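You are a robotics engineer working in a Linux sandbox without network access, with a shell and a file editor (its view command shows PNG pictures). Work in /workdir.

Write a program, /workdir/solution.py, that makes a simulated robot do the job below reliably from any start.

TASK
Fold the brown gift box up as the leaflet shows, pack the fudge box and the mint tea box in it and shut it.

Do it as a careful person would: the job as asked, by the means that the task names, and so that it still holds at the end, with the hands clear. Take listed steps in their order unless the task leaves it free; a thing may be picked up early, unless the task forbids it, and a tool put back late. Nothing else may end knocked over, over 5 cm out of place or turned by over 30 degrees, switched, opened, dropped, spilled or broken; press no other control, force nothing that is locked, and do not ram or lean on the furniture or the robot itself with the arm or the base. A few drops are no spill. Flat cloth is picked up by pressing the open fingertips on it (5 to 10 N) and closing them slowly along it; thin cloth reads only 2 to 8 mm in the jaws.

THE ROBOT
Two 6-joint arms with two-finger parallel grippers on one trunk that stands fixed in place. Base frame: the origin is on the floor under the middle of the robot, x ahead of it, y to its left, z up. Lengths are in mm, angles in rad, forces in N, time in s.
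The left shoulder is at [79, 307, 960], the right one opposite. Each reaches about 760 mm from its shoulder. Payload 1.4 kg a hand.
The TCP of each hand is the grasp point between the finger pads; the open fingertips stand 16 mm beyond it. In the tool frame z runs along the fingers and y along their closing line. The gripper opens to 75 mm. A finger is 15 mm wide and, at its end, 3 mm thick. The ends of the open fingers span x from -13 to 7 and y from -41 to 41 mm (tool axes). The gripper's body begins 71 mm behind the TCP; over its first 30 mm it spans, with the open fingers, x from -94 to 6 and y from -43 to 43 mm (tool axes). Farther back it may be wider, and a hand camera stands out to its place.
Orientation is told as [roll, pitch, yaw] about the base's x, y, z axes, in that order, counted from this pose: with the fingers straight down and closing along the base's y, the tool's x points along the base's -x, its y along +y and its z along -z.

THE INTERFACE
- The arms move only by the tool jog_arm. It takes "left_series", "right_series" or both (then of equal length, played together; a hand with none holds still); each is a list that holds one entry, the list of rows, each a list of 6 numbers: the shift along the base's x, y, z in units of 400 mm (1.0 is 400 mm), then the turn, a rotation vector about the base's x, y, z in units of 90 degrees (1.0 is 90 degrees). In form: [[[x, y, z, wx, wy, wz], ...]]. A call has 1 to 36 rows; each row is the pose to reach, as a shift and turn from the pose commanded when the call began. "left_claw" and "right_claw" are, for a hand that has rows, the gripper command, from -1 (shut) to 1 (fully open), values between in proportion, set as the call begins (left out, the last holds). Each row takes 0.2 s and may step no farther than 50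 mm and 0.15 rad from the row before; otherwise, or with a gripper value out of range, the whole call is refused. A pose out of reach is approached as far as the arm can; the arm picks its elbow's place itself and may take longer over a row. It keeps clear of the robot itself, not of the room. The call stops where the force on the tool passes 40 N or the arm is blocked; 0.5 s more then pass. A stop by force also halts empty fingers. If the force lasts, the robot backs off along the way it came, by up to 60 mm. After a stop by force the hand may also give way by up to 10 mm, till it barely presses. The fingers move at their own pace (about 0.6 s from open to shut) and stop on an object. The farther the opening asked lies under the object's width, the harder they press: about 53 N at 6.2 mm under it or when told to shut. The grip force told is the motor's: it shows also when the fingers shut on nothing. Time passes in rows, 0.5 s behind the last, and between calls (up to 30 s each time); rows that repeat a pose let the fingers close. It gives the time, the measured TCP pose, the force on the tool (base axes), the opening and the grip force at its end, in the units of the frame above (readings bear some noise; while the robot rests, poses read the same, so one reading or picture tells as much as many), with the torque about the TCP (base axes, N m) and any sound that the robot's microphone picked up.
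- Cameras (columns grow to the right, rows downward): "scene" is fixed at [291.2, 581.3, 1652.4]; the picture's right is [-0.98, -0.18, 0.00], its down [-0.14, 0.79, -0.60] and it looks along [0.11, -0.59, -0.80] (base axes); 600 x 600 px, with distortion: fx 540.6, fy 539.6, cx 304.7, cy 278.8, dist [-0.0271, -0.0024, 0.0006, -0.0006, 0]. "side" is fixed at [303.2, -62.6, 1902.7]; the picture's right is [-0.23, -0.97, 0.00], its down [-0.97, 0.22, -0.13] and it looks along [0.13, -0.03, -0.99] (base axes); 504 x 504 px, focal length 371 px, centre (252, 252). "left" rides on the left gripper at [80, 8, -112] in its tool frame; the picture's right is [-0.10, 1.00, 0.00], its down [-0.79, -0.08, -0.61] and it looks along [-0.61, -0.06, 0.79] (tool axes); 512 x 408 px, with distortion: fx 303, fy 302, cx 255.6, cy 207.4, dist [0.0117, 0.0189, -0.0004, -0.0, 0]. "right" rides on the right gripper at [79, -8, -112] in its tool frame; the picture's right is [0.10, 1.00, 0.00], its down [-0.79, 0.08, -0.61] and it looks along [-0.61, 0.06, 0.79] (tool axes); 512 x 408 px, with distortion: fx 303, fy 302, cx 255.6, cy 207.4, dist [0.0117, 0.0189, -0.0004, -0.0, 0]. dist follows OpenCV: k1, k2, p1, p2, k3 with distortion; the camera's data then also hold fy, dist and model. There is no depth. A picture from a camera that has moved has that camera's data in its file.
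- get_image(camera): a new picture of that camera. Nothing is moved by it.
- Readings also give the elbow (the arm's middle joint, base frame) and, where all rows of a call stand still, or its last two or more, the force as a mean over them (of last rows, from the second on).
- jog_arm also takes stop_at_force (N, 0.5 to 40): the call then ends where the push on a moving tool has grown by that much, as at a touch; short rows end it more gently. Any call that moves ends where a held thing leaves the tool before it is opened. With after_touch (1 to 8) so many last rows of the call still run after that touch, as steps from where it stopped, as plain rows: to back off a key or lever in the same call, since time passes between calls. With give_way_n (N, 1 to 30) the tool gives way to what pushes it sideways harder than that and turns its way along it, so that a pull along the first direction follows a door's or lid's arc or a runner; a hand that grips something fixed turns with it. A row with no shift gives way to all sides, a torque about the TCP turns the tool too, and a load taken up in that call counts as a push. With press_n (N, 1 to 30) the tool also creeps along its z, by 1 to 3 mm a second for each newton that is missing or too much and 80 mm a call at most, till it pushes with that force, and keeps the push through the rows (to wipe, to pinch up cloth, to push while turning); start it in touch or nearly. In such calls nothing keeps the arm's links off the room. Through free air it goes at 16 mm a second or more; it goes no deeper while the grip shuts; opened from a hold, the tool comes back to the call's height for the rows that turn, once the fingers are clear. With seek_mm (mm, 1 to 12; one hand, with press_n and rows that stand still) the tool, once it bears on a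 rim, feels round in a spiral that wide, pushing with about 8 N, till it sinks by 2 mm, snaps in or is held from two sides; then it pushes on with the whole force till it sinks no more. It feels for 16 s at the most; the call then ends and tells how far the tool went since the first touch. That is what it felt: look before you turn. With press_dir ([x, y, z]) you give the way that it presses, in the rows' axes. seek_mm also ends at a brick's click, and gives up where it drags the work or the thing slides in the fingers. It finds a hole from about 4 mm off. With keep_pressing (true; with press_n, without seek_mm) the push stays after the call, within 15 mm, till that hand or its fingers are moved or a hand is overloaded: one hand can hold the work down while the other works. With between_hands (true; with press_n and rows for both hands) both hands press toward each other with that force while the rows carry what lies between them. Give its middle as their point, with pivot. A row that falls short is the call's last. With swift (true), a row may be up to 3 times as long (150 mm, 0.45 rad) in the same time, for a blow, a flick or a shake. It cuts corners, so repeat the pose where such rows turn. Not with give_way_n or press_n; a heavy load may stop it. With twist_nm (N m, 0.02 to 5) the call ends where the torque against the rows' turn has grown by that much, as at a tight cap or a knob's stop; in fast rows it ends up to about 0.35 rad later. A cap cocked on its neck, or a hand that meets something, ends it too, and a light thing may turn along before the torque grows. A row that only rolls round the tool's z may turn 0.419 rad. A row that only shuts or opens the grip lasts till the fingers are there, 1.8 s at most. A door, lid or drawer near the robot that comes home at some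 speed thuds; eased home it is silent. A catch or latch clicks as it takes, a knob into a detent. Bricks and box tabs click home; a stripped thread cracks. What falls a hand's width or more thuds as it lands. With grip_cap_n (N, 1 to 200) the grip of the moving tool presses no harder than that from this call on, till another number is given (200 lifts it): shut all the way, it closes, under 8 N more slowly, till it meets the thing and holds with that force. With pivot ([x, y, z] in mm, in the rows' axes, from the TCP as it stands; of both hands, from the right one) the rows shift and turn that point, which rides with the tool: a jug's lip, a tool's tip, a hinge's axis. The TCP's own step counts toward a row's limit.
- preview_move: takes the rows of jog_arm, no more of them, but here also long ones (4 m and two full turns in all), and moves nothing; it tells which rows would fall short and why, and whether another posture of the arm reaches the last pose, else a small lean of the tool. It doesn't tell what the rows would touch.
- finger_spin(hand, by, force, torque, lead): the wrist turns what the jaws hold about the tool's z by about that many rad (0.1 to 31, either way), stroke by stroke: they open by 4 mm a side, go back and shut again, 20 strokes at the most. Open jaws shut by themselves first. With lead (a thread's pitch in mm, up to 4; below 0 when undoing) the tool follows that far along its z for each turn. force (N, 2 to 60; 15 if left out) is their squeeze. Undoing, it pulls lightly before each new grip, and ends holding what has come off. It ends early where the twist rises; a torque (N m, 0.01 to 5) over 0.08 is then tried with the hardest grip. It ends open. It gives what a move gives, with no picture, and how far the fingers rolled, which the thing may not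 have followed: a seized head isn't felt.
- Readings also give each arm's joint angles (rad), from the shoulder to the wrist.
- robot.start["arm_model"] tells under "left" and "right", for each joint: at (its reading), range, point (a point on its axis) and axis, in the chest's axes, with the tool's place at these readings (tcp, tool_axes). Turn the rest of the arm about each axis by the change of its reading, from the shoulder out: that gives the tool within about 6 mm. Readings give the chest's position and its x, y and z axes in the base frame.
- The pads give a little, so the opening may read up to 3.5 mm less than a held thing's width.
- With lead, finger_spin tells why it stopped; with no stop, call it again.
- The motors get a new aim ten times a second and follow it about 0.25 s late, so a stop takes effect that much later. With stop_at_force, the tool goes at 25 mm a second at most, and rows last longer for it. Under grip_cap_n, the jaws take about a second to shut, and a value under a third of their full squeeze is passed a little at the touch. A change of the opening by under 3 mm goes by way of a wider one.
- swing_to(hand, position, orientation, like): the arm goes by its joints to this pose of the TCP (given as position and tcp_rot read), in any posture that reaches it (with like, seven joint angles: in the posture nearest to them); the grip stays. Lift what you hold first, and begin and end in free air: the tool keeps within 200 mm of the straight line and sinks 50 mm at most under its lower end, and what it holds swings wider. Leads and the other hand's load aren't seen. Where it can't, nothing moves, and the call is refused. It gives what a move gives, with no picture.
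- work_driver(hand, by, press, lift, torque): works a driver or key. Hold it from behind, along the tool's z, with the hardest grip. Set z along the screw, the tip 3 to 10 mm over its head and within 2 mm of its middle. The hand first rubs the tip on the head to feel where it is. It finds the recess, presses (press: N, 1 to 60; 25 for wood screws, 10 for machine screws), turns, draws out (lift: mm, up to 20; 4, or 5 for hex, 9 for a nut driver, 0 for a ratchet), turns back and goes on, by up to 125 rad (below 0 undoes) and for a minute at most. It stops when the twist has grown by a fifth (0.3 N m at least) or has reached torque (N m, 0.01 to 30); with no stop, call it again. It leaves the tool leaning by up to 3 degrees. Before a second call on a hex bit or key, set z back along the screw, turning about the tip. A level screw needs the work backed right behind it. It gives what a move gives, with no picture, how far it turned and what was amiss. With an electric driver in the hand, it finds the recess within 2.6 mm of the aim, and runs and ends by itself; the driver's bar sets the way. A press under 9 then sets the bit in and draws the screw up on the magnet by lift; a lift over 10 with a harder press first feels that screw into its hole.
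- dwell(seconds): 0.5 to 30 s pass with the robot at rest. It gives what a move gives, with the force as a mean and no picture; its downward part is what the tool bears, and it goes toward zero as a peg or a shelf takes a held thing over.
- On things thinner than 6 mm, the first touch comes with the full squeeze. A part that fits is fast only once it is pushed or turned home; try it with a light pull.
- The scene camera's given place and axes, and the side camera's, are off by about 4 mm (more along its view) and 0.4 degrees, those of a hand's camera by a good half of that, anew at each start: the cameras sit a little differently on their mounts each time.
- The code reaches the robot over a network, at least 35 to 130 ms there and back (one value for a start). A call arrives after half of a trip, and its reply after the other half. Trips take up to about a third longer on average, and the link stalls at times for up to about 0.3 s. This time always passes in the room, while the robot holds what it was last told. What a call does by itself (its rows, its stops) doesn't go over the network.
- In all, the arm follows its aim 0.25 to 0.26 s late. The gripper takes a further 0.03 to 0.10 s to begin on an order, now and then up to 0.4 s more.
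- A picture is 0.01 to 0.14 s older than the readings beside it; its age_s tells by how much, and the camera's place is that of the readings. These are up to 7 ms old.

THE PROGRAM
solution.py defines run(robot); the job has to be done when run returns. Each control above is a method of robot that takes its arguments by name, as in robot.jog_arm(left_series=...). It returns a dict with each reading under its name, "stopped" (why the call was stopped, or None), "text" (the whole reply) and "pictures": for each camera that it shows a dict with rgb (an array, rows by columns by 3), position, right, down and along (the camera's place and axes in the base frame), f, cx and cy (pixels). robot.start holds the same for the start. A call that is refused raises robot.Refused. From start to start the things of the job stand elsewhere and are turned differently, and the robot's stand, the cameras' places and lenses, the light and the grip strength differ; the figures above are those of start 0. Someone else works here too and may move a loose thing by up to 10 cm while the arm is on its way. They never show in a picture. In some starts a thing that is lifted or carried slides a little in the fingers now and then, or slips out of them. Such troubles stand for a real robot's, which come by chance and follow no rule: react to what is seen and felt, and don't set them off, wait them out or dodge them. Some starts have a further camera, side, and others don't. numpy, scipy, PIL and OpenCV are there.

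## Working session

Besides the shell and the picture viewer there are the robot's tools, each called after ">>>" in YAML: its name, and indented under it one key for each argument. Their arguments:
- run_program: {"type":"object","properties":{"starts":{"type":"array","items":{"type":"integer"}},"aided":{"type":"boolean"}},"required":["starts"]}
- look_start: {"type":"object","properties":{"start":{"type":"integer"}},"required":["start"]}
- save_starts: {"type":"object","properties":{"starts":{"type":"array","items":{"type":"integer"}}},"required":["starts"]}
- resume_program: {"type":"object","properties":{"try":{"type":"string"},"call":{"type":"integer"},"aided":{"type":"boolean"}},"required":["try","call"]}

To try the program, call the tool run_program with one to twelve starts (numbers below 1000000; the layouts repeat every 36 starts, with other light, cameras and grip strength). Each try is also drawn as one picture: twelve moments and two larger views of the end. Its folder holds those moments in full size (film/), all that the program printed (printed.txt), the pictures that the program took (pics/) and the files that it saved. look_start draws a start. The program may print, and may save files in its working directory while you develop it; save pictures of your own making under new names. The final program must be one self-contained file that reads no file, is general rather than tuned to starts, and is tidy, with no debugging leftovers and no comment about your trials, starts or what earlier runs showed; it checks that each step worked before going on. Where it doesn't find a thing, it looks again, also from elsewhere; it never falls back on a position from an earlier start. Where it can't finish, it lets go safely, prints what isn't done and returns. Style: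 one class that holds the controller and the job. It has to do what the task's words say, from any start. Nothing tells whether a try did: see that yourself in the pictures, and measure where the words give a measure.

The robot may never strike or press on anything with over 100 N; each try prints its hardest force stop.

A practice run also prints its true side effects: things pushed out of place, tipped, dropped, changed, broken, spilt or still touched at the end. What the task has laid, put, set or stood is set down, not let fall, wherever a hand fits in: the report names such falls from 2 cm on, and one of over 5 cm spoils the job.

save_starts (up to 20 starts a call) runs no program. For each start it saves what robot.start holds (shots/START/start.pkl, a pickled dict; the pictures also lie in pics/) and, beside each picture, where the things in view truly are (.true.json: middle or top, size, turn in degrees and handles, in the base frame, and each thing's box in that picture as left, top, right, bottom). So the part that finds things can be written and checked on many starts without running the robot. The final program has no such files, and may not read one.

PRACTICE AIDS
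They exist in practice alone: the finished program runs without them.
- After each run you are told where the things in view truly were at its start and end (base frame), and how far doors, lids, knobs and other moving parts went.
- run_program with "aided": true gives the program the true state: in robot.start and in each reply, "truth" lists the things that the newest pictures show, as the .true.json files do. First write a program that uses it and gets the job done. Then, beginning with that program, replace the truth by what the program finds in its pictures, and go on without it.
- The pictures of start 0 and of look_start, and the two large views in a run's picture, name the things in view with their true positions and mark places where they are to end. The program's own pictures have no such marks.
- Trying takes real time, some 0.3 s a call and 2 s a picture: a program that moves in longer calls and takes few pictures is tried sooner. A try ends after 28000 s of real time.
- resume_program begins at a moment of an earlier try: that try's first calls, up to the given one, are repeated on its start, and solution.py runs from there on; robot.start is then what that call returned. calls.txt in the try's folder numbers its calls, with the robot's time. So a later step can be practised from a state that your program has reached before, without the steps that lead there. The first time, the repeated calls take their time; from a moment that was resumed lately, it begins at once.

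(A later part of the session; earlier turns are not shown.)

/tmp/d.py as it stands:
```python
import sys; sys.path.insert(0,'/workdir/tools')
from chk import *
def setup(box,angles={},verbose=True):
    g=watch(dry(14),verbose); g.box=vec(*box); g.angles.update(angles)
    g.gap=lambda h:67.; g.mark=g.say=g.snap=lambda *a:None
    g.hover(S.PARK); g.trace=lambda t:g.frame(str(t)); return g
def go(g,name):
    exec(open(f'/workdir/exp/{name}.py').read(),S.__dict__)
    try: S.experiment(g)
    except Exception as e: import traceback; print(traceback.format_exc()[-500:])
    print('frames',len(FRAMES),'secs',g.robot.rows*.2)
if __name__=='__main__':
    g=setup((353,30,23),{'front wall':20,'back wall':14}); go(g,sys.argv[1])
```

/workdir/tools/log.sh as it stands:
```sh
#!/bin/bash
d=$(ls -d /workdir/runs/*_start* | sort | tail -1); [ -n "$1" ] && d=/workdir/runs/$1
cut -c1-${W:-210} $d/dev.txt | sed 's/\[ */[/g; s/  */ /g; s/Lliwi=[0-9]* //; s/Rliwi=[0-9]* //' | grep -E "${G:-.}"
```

```bash
cd /workdir && W=230 tools/log.sh 076_start5 | sed -n '/^== 1/,$p' | head -80; echo ------; W=230 tools/log.sh 076_start32 | sed -n '/^== 1 /,/^== 2/p;/^== 12/,$p' | head -70
```

```text
== 1 call 40 t=41 box[458, -34, 741]-27/0
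 lay the blank in reach f[693, 220, 750]-70/0 m[481, -359, 750]-134/0
#45 EST 0.91 [456.1 -41.5 -27.4] d[-1. 1.8 0.2] | box[458, -34, 741]-27/0
#52 EST 0.96 [455.9 -42.2 -27.6] d[-0.3 -0.7 -0.1] | box[458, -34, 741]-27/0
 #54 NOTE ['stopped in row 14 (left hand): the force on the tool passed its limit at 40 N (the readings are from after the stop); the commanded pose is now the measured one']
#62 EST 0.95 [456.4 -42.7 -27.5] d[0.6 -0.5 0. ] | box[458, -34, 741]-27/0
#69 EST 0.84 [455.6 -42.8 -27.5] d[-0.9 -0.1 0.1] | box[458, -34, 741]-27/0
#72 item [479.9 -365.1 46.9] 0.92 L[-228 271 190] e[-2 -1 0] a0 F[2 1 0] g0.0 | box[458, -34, 741]-27/0
#74 gripped L[-229 271 191] e[-2 -1 1] a0 F[3 2 0] g0.0 R[188 274 23] e[18 0 14] a4 F[1 0 1] g35.5 | box[458, -34, 741]-27/0
#75 FAIL check_grip<pick<store L[-229 271 191] e[-2 -1 1] a0 F[2 2 0] g0.0 R[171 276 36] e[1 1 1] a1 F[1 0 -1] g4.2 | box[458, -34, 741]-27/0
Trouble in the step "lay the blank in reach": the mint tea box is not in the hand.
#89 EST 0.97 [456.1 -43.2 -27.6] d[0.6 -0.4 -0.1] | box[458, -34, 741]-27/0
 #91 NOTE ['stopped in row 14 (left hand): the force on the tool passed its limit at 40 N (the readings are from after the stop); the commanded pose is now the measured one']
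#99 EST 0.96 [456.1 -43. -27.5] d[0. 0.2 0.1] | box[458, -34, 741]-27/0
#106 EST 0.83 [455.4 -42.5 -27.4] d[-0.7 0.5 0.1] | box[458, -34, 741]-27/0
#113 EST 0.85 [455.2 -41.9 -27.5] d[-0.2 0.6 -0. ] | box[458, -34, 741]-27/0
#116 drag L[-137 176 7] e[3 -2 2] a1 F[4 0 6] g0.2 R[11 163 5] e[-11 9 0] a3 F[-3 5 12] g0.1 | box[426, -4, 742]-10/0
#117 drag L[-140 176 6] e[4 -4 1] a1 F[3 -2 6] g0.2 R[14 160 5] e[-20 15 0] a5 F[-5 5 13] g0.1 | box[426, -2, 742]-9/0
#118 drag L[-141 177 6] e[4 -5 1] a1 F[4 -1 7] g0.2 R[16 158 4] e[-26 19 -1] a7 F[-6 6 14] g0.1 | box[427, -1, 742]-9/0
#125 EST 0.90 [427.6 -6.8 -8.3] d[20.5 -2.7 -7. ] | box[430, 1, 742]-8/0
#128 drag L[-174 186 7] e[3 1 2] a1 F[3 2 6] g0.2 R[22 135 6] e[-8 12 0] a3 F[-4 6 12] g0.1 | box[379, 38, 742]15/0
#129 drag L[-174 187 7] e[6 2 2] a1 F[3 2 9] g0.2 R[24 133 5] e[-15 22 0] a5 F[-5 7 12] g0.1 | box[379, 38, 742]16/0
#130 drag L[-180 186 7] e[3 3 2] a1 F[4 2 7] g0.2 R[33 121 6] e[-12 21 0] a5 F[-4 8 11] g0.1 | box[381, 44, 742]18/0
#136 EST 0.93 [378.8 36.3 17.4] d[20.8 1.3 -7.6] | box[381, 44, 742]18/0
#143 EST 0.91 [378.4 36.7 17.4] d[-0.4 0.4 0. ] | box[381, 44, 742]18/0
#150 EST 0.87 [378.3 36.5 17.5] d[-0. -0.2 0. ] | box[381, 44, 742]18/0
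#157 EST 0.88 [378.2 36.5 17.5] d[-0.1 -0. 0. ] | box[381, 44, 742]18/0
#160 drag L[62 139 7] e[4 -1 2] a1 F[3 -1 6] g0.2 R[-95 130 6] e[-1 -2 1] a1 F[1 -3 10] g0.1 | box[369, 44, 741]22/0
#161 drag L[58 141 7] e[5 -1 2] a1 F[4 -1 6] g0.2 R[-95 130 6] e[-3 -5 0] a1 F[-1 -3 8] g0.1 | box[367, 44, 741]23/0
#167 EST 0.87 [363.5 37.2 22.6] d[5.5 2.2 -2.4] | box[367, 44, 742]23/0
#174 EST 0.89 [363.7 37. 22.6] d[0.2 -0.2 0. ] | box[367, 44, 742]23/0
#181 EST 0.96 [364.2 36.3 22.5] d[0.5 -0.7 -0.1] | box[367, 44, 742]23/0
== 2 call 181 t=302 box[367, 44, 742]23/0
 fold up the front wall f[663, 246, 750]-69/0 m[532, -401, 750]-136/0
#186 EST 0.96 [364.4 36.5 22.5] d[0.2 0.2 -0.1] | box[367, 44, 742]23/0
#193 EST 0.84 [363.5 36.9 22.6] d[-0.9 0.4 0.2] | box[367, 44, 742]23/0
#196 item [664.9 237.9 -69.1] 0.97 L[341 121 58] e[-3 3 -1] a1 F[0 0 1] g74.8 | box[367, 44, 742]23/0
#196 FAIL pick<store<make_room L[341 121 58] e[-3 3 -1] a1 F[0 0 1] g74.8 R[-118 327 189] e[-1 2 -1] a0 F[0 1 0] g0.1 | box[367, 44, 742]23/0
Trouble in the step "fold up the front wall": the left arm cannot reach [655. 264. 777.].
#206 EST 0.96 [364.3 36.8 22.5] d[0.8 -0.1 -0.1] | box[367, 44, 742]23/0
#213 EST 0.89 [363.3 37.6 22.5] d[-1. 0.7 0. ] | box[367, 44, 742]23/0
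#216 item [659. 242. -70.] 0.92 L[339 125 58] e[-1 1 0] a1 F[0 0 1] g75.0 | box[367, 44, 742]23/0
#216 FAIL pick<store<make_room L[339 125 58] e[-1 1 0] a1 F[0 0 1] g75.0 R[-118 326 189] e[-1 0 -1] a0 F[0 0 0] g74.9 | box[367, 44, 742]23/0
Trouble in the step "fold up the front wall": the left arm cannot reach [649. 269. 777.].
#226 EST 0.96 [364.3 36.7 22.5] d[1. -0.8 -0.1] | box[367, 44, 742]23/0
#229 item [656.9 243.9 -69.1] 0.97 L[339 128 58] e[-1 2 0] a1 F[1 0 1] g75.0 | box[367, 44, 742]23/0
#229 FAIL pick<store<make_room L[339 128 58] e[-1 2 0] a1 F[1 0 1] g75.0 R[-118 324 189] e[-1 0 -1] a0 F[0 0 -1] g74.9 | box[367, 44, 742]23/0
Trouble in the step "fold up the front wall": the left arm cannot reach [647. 270. 777.].
------
== 1 call 40 t=44 box[387, 121, 741]-5/0
 lay the blank in reach f[636, 338, 750]-104/0 m[296, -254, 750]6/0
#45 EST 0.94 [389.2 120.6 -5.2] d[-0.7 1.4 0.1] | box[387, 121, 741]-5/0
#48 item [299.5 -255.5 7.5] 0.92 L[-43 342 189] e[-2 1 -1] a0 F[-3 -1 -1] g75.3 R[-61 388 78] e[-1 0 -1] a1 F[1 0 1] g75.0 | box[387, 121, 741]-5/0
#50 gripped L[-42 342 189] e[-2 1 -1] a0 F[-2 -2 -1] g75.3 R[-59 384 7] e[-3 1 -2] a1 F[1 0 0] g52.6 | box[387, 121, 741]-5/0
#53 in hand [1.3 0. ] 0.97 L[-42 343 190] e[-2 1 0] a0 F[-3 -2 -1] g75.3 R[39 544 39] e[-1 0 -1] a0 F[-3 0 0] g52.2 | box[387, 121, 741]-5/0
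#55 down L[-42 342 190] e[-2 1 0] a0 F[-2 -2 -2] g75.3 R[39 544 9] e[1 0 0] a0 F[-1 0 3] g52.2 | box[387, 121, 741]-5/0
#62 EST 0.98 [389. 119.4 -5.1] d[-0.2 -1.1 0.1] | box[387, 121, 741]-5/0
#65 item [382.1 -425.9 1.1] 0.92 L[-40 343 190] e[-1 -1 0] a0 F[0 0 0] g75.3 R[18 530 75] e[-2 0 -1] a1 F[1 0 0] g75.3 | box[387, 121, 741]-5/0
#67 item [379.8 -424.2 1.8] 0.93 L[-40 343 190] e[-1 -1 0] a0 F[0 0 -1] g75.3 R[23 546 74] e[-1 0 -2] a1 F[-2 -1 0] g75.3 | box[387, 121, 741]-5/0
#69 gripped L[-40 343 190] e[-1 -1 0] a0 F[0 0 0] g75.3 R[40 543 10] e[1 1 1] a0 F[0 0 1] g52.4 | box[387, 121, 741]-5/0
#72 in hand [-0.6 -0.3] 0.94 L[-40 343 190] e[-1 -1 0] a0 F[0 0 0] g75.3 R[38 543 38] e[-1 0 -2] a0 F[-1 0 -2] g52.4 | box[387, 121, 741]-5/0
#74 down L[-40 343 190] e[-1 -1 0] a0 F[-1 0 0] g75.3 R[36 542 10] e[-4 -1 1] a0 F[-3 0 5] g52.4 | box[387, 121, 741]-5/0
#81 EST 0.98 [388.8 119.3 -5.1] d[-0.3 -0.1 -0. ] | box[387, 121, 741]-5/0
#84 item [377.4 -427.6 -5.6] 0.88 L[-41 342 188] e[-2 -1 -2] a1 F[2 2 0] g75.3 R[13 530 75] e[-3 -1 -1] a1 F[0 1 1] g74.8 | box[387, 121, 741]-5/0
#86 item [374.1 -422.9 -0.9] 0.94 L[-41 341 187] e[-2 -2 -3] a1 F[1 2 1] g75.3 R[16 545 75] e[-3 0 -2] a1 F[-2 -1 0] g74.8 | box[387, 121, 741]-5/0
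#88 gripped L[-41 341 187] e[-2 -2 -3] a1 F[1 1 1] g75.3 R[34 543 9] e[0 2 0] a0 F[0 0 0] g52.0 | box[387, 121, 741]-5/0
#91 in hand [1.7 -0.3] 0.95 L[-41 341 187] e[-2 -2 -3] a1 F[1 0 1] g75.3 R[41 543 40] e[1 0 0] a1 F[-3 -1 0] g52.0 | box[387, 121, 741]-5/0
#93 down L[-41 341 187] e[-2 -2 -3] a1 F[2 1 0] g75.3 R[35 543 9] e[-3 0 0] a0 F[-1 -1 3] g52.0 | box[387, 121, 741]-5/0
#100 EST 0.97 [388.9 119.4 -5.1] d[0.2 0.1 -0. ] | box[387, 121, 741]-5/0
#103 drag L[-115 79 5] e[1 6 0] a2 F[4 3 4] g0.0 R[68 242 6] e[-5 -4 1] a2 F[-4 -1 10] g0.0 | box[360, 54, 742]20/0
#104 drag L[-117 74 4] e[1 7 -1] a2 F[1 5 12] g0.0 R[72 245 6] e[-6 -5 1] a2 F[-4 -3 7] g0.0 | box[360, 50, 742]21/0
#110 EST 0.95 [361.7 49.3 21. ] d[3.7 14.3 -4. ] | box[360, 50, 742]21/0
#113 item [379.1 -423.9 0.1] 0.92 L[134 305 187] e[-2 3 -3] a1 F[-2 0 -1] g0.0 R[-169 400 66] e[-5 -3 -4] a1 F[-1 -1 1] g74.7 | box[360, 50, 742]21/0
#115 item [378.7 -424.2 -0.2] 0.95 L[135 305 188] e[-1 3 -2] a1 F[-3 0 0] g0.0 R[-187 435 67] e[-1 -1 -3] a1 F[0 -1 0] g74.7 | box[360, 50, 742]21/0
#117 gripped L[135 305 188] e[-1 3 -2] a1 F[-2 0 -1] g0.0 R[-155 446 8] e[-1 -2 -1] a0 F[-1 -1 0] g51.7 | box[360, 50, 742]21/0
#120 in hand [0.8 0.6] 0.95 L[135 305 188] e[-1 3 -2] a1 F[-3 -1 -1] g0.0 R[-152 450 39] e[1 1 -1] a0 F[0 -1 -2] g51.7 | box[360, 50, 742]21/0
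#122 down L[135 305 188] e[-1 3 -2] a1 F[-2 -1 -1] g0.0 R[-155 448 8] e[-2 -1 -1] a0 F[0 -1 4] g51.7 | box[360, 50, 742]21/0
#129 EST 0.96 [362. 48.8 21. ] d[0.3 -0.4 -0. ] | box[360, 50, 742]21/0
#132 item [379. -426. -1.] 0.89 L[140 317 187] e[-1 1 -3] a1 F[-1 0 -1] g0.0 R[-156 414 75] e[-2 -2 -1] a1 F[0 1 2] g74.9 | box[360, 50, 742]21/0
#134 item [379.2 -425.7 -0.7] 0.92 L[140 317 187] e[-1 1 -3] a1 F[-2 -1 -1] g0.0 R[-173 441 74] e[-2 -1 -3] a1 F[-1 -2 -1] g74.9 | box[360, 50, 742]21/0
#136 gripped L[141 318 187] e[0 2 -3] a1 F[-1 0 -1] g0.0 R[-155 448 8] e[-1 -2 -1] a1 F[0 0 -1] g52.1 | box[360, 50, 742]21/0
#139 in hand [0.9 -0.8] 0.96 L[141 318 187] e[0 2 -3] a1 F[-2 -1 -1] g0.0 R[-155 448 39] e[-2 0 -1] a0 F[0 0 -2] g52.1 | box[360, 50, 742]21/0
#141 down L[141 318 187] e[0 2 -3] a1 F[-2 0 -1] g0.0 R[-156 447 8] e[-2 -1 -1] a0 F[-1 -1 3] g52.1 | box[360, 50, 742]21/0
#148 EST 0.96 [362. 48.9 20.9] d[0. 0.1 -0.1] | box[360, 50, 742]21/0
#151 item [379. -425. 0.] 0.92 L[140 316 189] e[0 0 -1] a0 F[1 -1 0] g0.0 R[-168 402 66] e[-5 -3 -3] a1 F[-1 0 1] g74.7 | box[360, 50, 742]21/0
#153 item [379. -423. 2.] 0.94 L[140 316 189] e[0 0 -1] a0 F[1 1 0] g0.0 R[-188 435 67] e[-2 -1 -3] a1 F[-1 -2 0] g74.7 | box[360, 50, 742]21/0
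#155 gripped L[140 316 189] e[0 0 -1] a0 F[1 1 0] g0.0 R[-154 446 8] e[-1 -1 -1] a0 F[-1 0 -1] g51.7 | box[360, 50, 742]21/0
#158 in hand [0.7 -0.1] 0.95 L[140 316 189] e[0 0 -1] a0 F[1 0 0] g0.0 R[-152 449 39] e[1 0 -1] a1 F[-1 1 -2] g51.7 | box[360, 50, 742]21/0
#160 down L[140 316 189] e[0 0 -1] a0 F[1 -1 0] g0.0 R[-155 448 9] e[-2 -1 0] a0 F[-1 0 4] g51.7 | box[360, 50, 742]21/0
#167 EST 0.97 [361.7 49.2 20.9] d[-0.2 0.3 0. ] | box[360, 50, 742]21/0
== 2 call 167 t=216 box[360, 50, 742]21/0
== 12 call 498 t=745 bawa=89 frwa=90 Lbaea=90 Lfrea=90 Linwa=100 Louwa=90 Lwato=80 Rbaea=90 Rfrea=90 Rinwa=100 Rouwa=90 Rwato=80 box[421, 6, 741]-3/0
 pack the fudge box f[636, 338, 750]-104/0 m[364, -420, 750]0/0
#505 EST 0.69 [423. 3. -3.] d[3. 6.4 -3. ] | bawa=89 frwa=90 Lbaea=90 Lfrea=90 Linwa=100 Louwa=90 Lwato=80 Rbaea=90 Rfrea=90 Rinwa=100 Rouwa=90 Rwato=80 box[421, 6, 741]-3/0
#512 EST 0.63 [423. 3.5 -3.1] d[0. 0.5 -0.1] | bawa=89 frwa=90 Lbaea=90 Lfrea=90 Linwa=100 Louwa=90 Lwato=80 Rbaea=90 Rfrea=90 Rinwa=100 Rouwa=90 Rwato=80 box[421, 6, 741]-3/0
#519 EST 0.62 [422.9 3.6 -3.1] d[-0.1 0.1 0. ] | bawa=89 frwa=90 Lbaea=90 Lfrea=90 Linwa=100 Louwa=90 Lwato=80 Rbaea=90 Rfrea=90 Rinwa=100 Rouwa=90 Rwato=80 box[421, 6, 741]-3/0
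#526 EST 0.61 [422.9 3.5 -3.1] d[0. -0.1 0. ] | bawa=89 frwa=90 Lbaea=90 Lfrea=90 Linwa=100 Louwa=90 Lwato=80 Rbaea=90 Rfrea=90 Rinwa=100 Rouwa=90 Rwato=80 box[421, 6, 741]-3/0
 #528 NOTE ['stopped in row 10 (left hand): the force on the tool passed its limit at 40 N (the readings are from after the stop); the commanded pose is now the measured one']
#529 FAIL pack_item L[85 340 64] e[2 -4 0] a1 F[0 -1 -2] g0.0 R[-24 347 191] e[1 0 1] a0 F[0 0 1] g35.1 | bawa=89 frwa=90 Lbaea=90 Lfrea=90 Linwa=100 Louwa=90 Lwato=80 Rbaea=90 Rfrea=90 Rinwa=100 Rouwa=90 Rwato=80 box[421, 6,
Trouble in the step "pack the fudge box": the fudge box cannot be gripped.
#541 EST 0.58 [423.4 3.6 -2.9] d[0.5 0.1 0.1] | bawa=89 frwa=90 Lbaea=90 Lfrea=90 Linwa=100 Louwa=90 Lwato=80 Rbaea=90 Rfrea=90 Rinwa=100 Rouwa=90 Rwato=80 box[421, 6, 741]-3/0
 #543 NOTE ['stopped in row 10 (left hand): the force on the tool passed its limit at 40 N (the readings are from after the stop); the commanded pose is now the measured one']
#551 EST 0.61 [423.3 4.3 -3.1] d[-0.1 0.7 -0.2] | bawa=89 frwa=90 Lbaea=90 Lfrea=90 Linwa=100 Louwa=90 Lwato=80 Rbaea=90 Rfrea=90 Rinwa=100 Rouwa=90 Rwato=80 box[421, 6, 741]-3/0
#558 EST 0.56 [423.2 4.3 -3.1] d[-0.2 0. -0. ] | bawa=89 frwa=90 Lbaea=90 Lfrea=90 Linwa=100 Louwa=90 Lwato=80 Rbaea=90 Rfrea=90 Rinwa=100 Rouwa=90 Rwato=80 box[421, 6, 741]-3/0
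#565 EST 0.52 [422.8 4. -3.3] d[-0.4 -0.3 -0.2] | bawa=89 frwa=90 Lbaea=90 Lfrea=90 Linwa=100 Louwa=90 Lwato=80 Rbaea=90 Rfrea=90 Rinwa=100 Rouwa=90 Rwato=80 box[421, 6, 741]-3/0
#567 FAIL pack_item L[78 341 66] e[2 -3 2] a1 F[0 0 -1] g0.0 R[-22 347 190] e[1 0 0] a0 F[1 0 1] g75.0 | bawa=89 frwa=90 Lbaea=90 Lfrea=90 Linwa=100 Louwa=90 Lwato=80 Rbaea=90 Rfrea=90 Rinwa=100 Rouwa=90 Rwato=80 box[421, 6,
Trouble in the step "pack the fudge box": the fudge box cannot be gripped.
#577 EST 0.62 [423.4 3.9 -3. ] d[0.5 -0.2 0.3] | bawa=89 frwa=90 Lbaea=90 Lfrea=90 Linwa=100 Louwa=90 Lwato=80 Rbaea=90 Rfrea=90 Rinwa=100 Rouwa=90 Rwato=80 box[421, 6, 741]-3/0
#584 EST 0.58 [423.1 4. -3. ] d[-0.2 0.1 -0. ] | bawa=89 frwa=90 Lbaea=90 Lfrea=90 Linwa=100 Louwa=90 Lwato=80 Rbaea=90 Rfrea=90 Rinwa=100 Rouwa=90 Rwato=80 box[421, 6, 741]-3/0
#591 EST 0.57 [423.2 4.3 -3.1] d[0.1 0.3 -0.1] | bawa=89 frwa=90 Lbaea=90 Lfrea=90 Linwa=100 Louwa=90 Lwato=80 Rbaea=90 Rfrea=90 Rinwa=100 Rouwa=90 Rwato=80 box[421, 6, 741]-3/0
#594 item [617.1 344.1 79.1] 0.93 L[158 299 58] e[-3 1 -1] a1 F[1 0 0] g75.1 R[-25 347 190] e[0 0 0] a0 F[0 0 0] g75.0 | bawa=89 frwa=90 Lbaea=90 Lfrea=90 Linwa=100 Louwa=90 Lwato=80 Rbaea=90 Rfrea=90 Rinwa=100 Rouwa=90 Rwato=8
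#594 FAIL pick<store<pack_item L[158 299 58] e[-3 1 -1] a1 F[1 0 0] g75.1 R[-25 347 190] e[0 0 0] a0 F[0 0 0] g75.0 | bawa=89 frwa=90 Lbaea=90 Lfrea=90 Linwa=100 Louwa=90 Lwato=80 Rbaea=90 Rfrea=90 Rinwa=100 Rouwa=90 Rwato=80 bo
Trouble in the step "pack the fudge box": the left arm cannot reach [612. 316. 776.].
```

```bash
cd /workdir && cat tools/devtail.py; cat /tmp/d4.py; cat /tmp/d5.py; cat /tmp/l6.py; cat /tmp/r1.py
```

```text
# ======== development harness
import pickle, base64, traceback, zlib
np.set_printoptions(suppress=True, precision=1, linewidth=200)
import builtins
DEVLOG = []
def print(*a): DEVLOG.append(' '.join(map(str, a)))
class Tap:
    def __init__(s, robot, n=0):
        s.r = robot; s.Refused = robot.Refused; s.start = robot.start; s.n = n; s.log = []; s.truth = {}; s.note(robot.start); s.job = None
    def note(s, rep):
        for t in rep.get('truth') or []: s.truth[t['name'].replace('brown gift box ', '')] = t
    def __getattr__(s, name):
        def call(**kw):
            rep = getattr(s.r, name)(**kw); s.n += 1; s.note(rep)
            slim = dict(rep); slim['pictures'] = {k: {a: b for a, b in p.items() if a != 'rgb'} for k, p in (rep.get('pictures') or {}).items()}
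            s.log.append((s.n, name, kw, slim, s.job.state() if name == 'get_image' else None))
            if name != 'get_image':
                extra = [l for l in rep['text'].split('\n') if l.strip() and not any(k in l for k in ('time_s', '_position', 'tcp_rot', 'ft_force', '_moment', 'finger_gap', 'gripper_force', 'joint angles', '_elbow', 'joints allow', 'chest ', 'stops so far', 'mean', 'head pan'))]
                if extra: print(f'   #{s.n} NOTE', str(extra)[:300])
            return rep
        return call
def short(n): return ''.join(w[0].upper() if w in HANDS else w[:2] for w in n.split())
class Dev(GiftBoxPacker):
    failures = 0; load = None; marks = {}; unsure = False; clicks = 0; fine = 0; only = ''
    def state(s): return pickle.dumps({k: v for k, v in s.__dict__.items() if k not in ('robot', 'reading', 'views')} | {'reading': {k: v for k, v in s.reading.items() if k not in ('pictures', 'truth', 'arm_model')}})
    def mark(s, name):
        s.marks[name] = (s.robot.n, s.state(), dict(s.robot.truth)); print(f'== {name} call {s.robot.n} t={s.reading["time_s"]:.0f}', s.true())
    def true(s):
        T = s.robot.truth; b = T.get('brown gift box')
        return ' '.join(f"{short(n)}={t['now']:.{s.fine}f}" for n, t in sorted(T.items()) if 'now' in t and abs(t['now']) > 1.5 and re.search(s.only, n)) + (f" box{[int(x) for x in b['centre']]}{b['yaw'] + 90:.0f}/{b['tilt']}" if b else '')
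    def say(s, tag='', hands=HANDS):
        out = []
        for h in hands:
            tip, R, _ = s.true_pose(h); t2, R2, _ = s.true_pose(h, s.arms[h].aim); m = turn('z', -s.box[2]) * vec(1, SIDE[h], 1)[:, None]
            out.append(f"{h[0].upper()}{s.place_of(h).round().astype(int)} e{(m @ (tip - t2)).round().astype(int)} a{np.degrees(np.linalg.norm(logm(R @ R2.T))):.0f} F{(m @ s.reading[h + '_ft_force']).round().astype(int)} g{s.gap(h):.1f}")
        print(f'#{s.robot.n}', tag, ' '.join(out), '|', s.true())
    def trace(s, tag): s.say(tag, [h for h in HANDS if s.arms[h].push[2] > -10 and s.place_of(h)[1] < 290] or HANDS)
    def measure(s, *hinges, **kw):
        b = s.box.copy(); sup = GiftBoxPacker.measure(s, *hinges, **kw)
        print(f'#{s.robot.n} EST {sup:.2f} {s.box} d{s.box - b}', ' '.join(f'{short(n)}={s.angles[n]:.0f}' for n in hinges), '|', s.true()); return sup
    est = measure
    def shows(s, views, name, instead):
        v = GiftBoxPacker.shows(s, views, name, instead); t = s.robot.truth.get(name, {}).get('now')
        print(f'#{s.robot.n} SHOWS {name} {v:.2f} true {t}')
        if t is not None and (v < (0.4 if name == 'lid' else -0.45)) != (abs(t - instead) < abs(t - s.angles[name])): SUMMARY.append(f'(shows {short(name)} {v:.2f} true {t:.0f})')
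        return v if t is None or not TRUTH_CHECKS else 1.0 if abs(t - instead) > abs(t - s.angles[name]) else -1.0
    def items_true(s): return ' '.join(f"{n[0]}{[int(x) for x in t['centre']]}{t['yaw']:.0f}/{t['tilt']}" for n in ITEMS for t in [s.robot.truth.get(n)] if t)
    def attempt(s, what, step, *a):
        def logged(*a):
            try: step(*a)
            except Exception as e:
                where = '<'.join([f.name for f in traceback.extract_tb(e.__traceback__) if f.name not in ('logged', 'move', 'play')][::-1][:3])
                SUMMARY.append(f'[{s.index} #{s.robot.n} {where}: {str(e)[:90]}]'); s.say('FAIL ' + where); s.fails += 1
                if s.fails >= MAX_FAILS: raise SystemError('enough')
                raise
        s.index = [st[0] for st in s.steps()].index(what); s.mark(str(s.index)); print('   ', what, s.items_true())
        return GiftBoxPacker.attempt(s, what, logged, *a)
    fails = 0
    def run_from(s, first, last=99):
        for st in s.steps()[first:last]:
            if not s.attempt(*st): return SUMMARY.append('GAVE UP')
        s.mark('end'); SUMMARY.append('DONE')
    def snap(s, *names):
        for n in names: s.robot.get_image(camera=n) if n in HANDS or n in s.fixed else None
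SUMMARY = []; VERBOSE = False; TRUTH_CHECKS = False; MAX_FAILS = 5
def run(robot):
    if RESUME:
        n, st, T = pickle.loads(zlib.decompress(base64.b64decode(RESUME[min(RESUME, key=lambda t: abs(t - robot.start['time_s']))])))
        g = Dev.__new__(Dev); g.__dict__.update(pickle.loads(st)); g.robot = Tap(robot, n); g.robot.truth = T | g.robot.truth
    else:
        g = Dev(Tap(robot))
    g.robot.job = g
    for a in g.arms.values(): a.__dict__.setdefault('rise', 0.0); a.__dict__.setdefault('bears', np.zeros(3))
    try: experiment(g)
    except Exception as e: print(traceback.format_exc()[-700:]); g.say('died'); SUMMARY.append('DIED ' + repr(e)[:80])
    finally:
        open('dev.txt', 'w').write('\n'.join(DEVLOG)); builtins.print('\n'.join(DEVLOG) if VERBOSE else ' '.join(SUMMARY))
        pickle.dump(dict(log=g.robot.log, marks=g.marks, end=g.state()), open('log.pkl', 'wb'))
"""dry run of the job on a layout"""
import sys; sys.path.insert(0,'/workdir/tools')
from chk import *
LAY=pickle.load(open('/workdir/tools/lay.pkl','rb'))
def job(s,verbose=True,chk=True):
    box,table,leaflet,items=LAY[s]; g=dry(14); g.robot.Refused=KeyError
    g=watch(g,verbose) if chk else g; g.measure=lambda *a,**k:1.0
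    g.box=box.copy(); g.table=table; g.leaflet=leaflet if s!=28 else vec(590,-15,-5); T={k:v.copy() for k,v in items.items()}
    g.gap=lambda h:67.; g.trace=lambda t:None; g.renew_command=lambda:None; g.look_at_table=lambda:[0]; g.shows=lambda *a:1
    g.items=T; g.find_item=lambda n,v:None; g.look=lambda n:None; g.fit_item=lambda n,v,c,x,s:(x,1.); g.check_grip=g.check_card=lambda *a:None
    g.in_hand=lambda *a:vec(0,0,-9)
    def li(h,n): g.move({h: g.at(h, (-10, 25, 135), tool(5, 10, -90))}); return np.zeros((2,3))
    g.look_inside=li; ph=g.press_home
    def p(h):
        try: ph(h)
        except RuntimeError as e:
            if 'click' not in str(e): raise
        g.angles.update({'back wall': 88, 'front wall': 88, f'{h} outer wall': 90, f'{h} wall top': 80,f'{h} inner wall': 100})
    g.press_home=p; g.hover(S.PARK); return g
if __name__=='__main__':
    g=job(int(sys.argv[1]))
    for st in g.steps()[1:]:
        print('==',st[0],g.robot.rows*.2); st[1](*st[2:])
    print(g.robot.rows*.2)
import sys; sys.path.insert(0,'/tmp')
from d4 import *
for s in map(int,sys.argv[1:]):
    g=job(s,chk=False); log=[]
    st,dr,dn=g.store,g.drag,g.draw_near
    def store(h,n,spot): log.append(f'{n[0]}{g.items[n].round().astype(int)}->{spot[:2].astype(int)}'); st(h,n,spot)
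    def drag(p): log.append(f'D{p.round().astype(int)}'); dr(p)
    def near(*a): log.append('near'); dn(*a)
    g.store,g.drag,g.draw_near=store,drag,near
    try:
        g.lay_blank(); log.append('|'); g.box=S.SIDES_PLACE.copy(); g.angles.update({k:90 for k in g.angles if 'lid' not in k and k not in('floor','tuck flap')})
        for h,n in zip(S.HANDS,S.ITEMS): g.pack_item(h,n)
    except RuntimeError as e: import traceback; log.append(f'ERR {e} '+str([f.name for f in traceback.extract_tb(e.__traceback__)][1:]))
    print(s,' '.join(log),flush=True)
import sys; sys.path.insert(0,'/tmp')
from d import *
L=pickle.load(open('/workdir/runs/071_start5/log.pkl','rb'))
g=revive(L['end']); print(g.items, g.leaflet, g.table)
h='left'
def marg(h,pose):
    q=g.posture(h,*pose[:2])
    if q is None: return ' -- '
    L=g.arms[h].limits; m=np.degrees(np.minimum(q-L[:,0],L[:,1]-q)); return f'{m.argmin()+1}:{m.min():2.0f} q{np.degrees(q).round()} room {g.room(h,pose):.0f}'

for place in (vec(648,253,-71.5),vec(649,260,-60),vec(693,220,-70),vec(610,280,-72)):
  for lean in (30,15,0,-15):
    print(place,lean,*[marg(h,g.grasp_pose(h,place,lean,b)) for b in (70,0)],sep=' | ')
for e in L['log']:
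    if 59<=e[0]<=62 and e[1]!='get_image': print(e[0],np.degrees(e[3]['left_joint angles']).round())
import pickle,sys,numpy as np
np.set_printoptions(suppress=True,precision=1,linewidth=200)
L=pickle.load(open(f'/workdir/runs/{sys.argv[1]}/log.pkl','rb'))['log']
for n,name,kw,rep,st in L:
    if int(sys.argv[2])<=n<=int(sys.argv[3]) and name!='get_image':
        print(n,name,len(kw.get('left_series',[[]])[0]),'t',rep['time_s'],*[f"{h[0]} p{np.array(rep[h+'_position'])} F{np.array(rep[h+'_ft_force'])} M{np.round(rep[h+'_moment'],2).tolist()}" for h in ('left','right')],rep['stopped'] or '')
```

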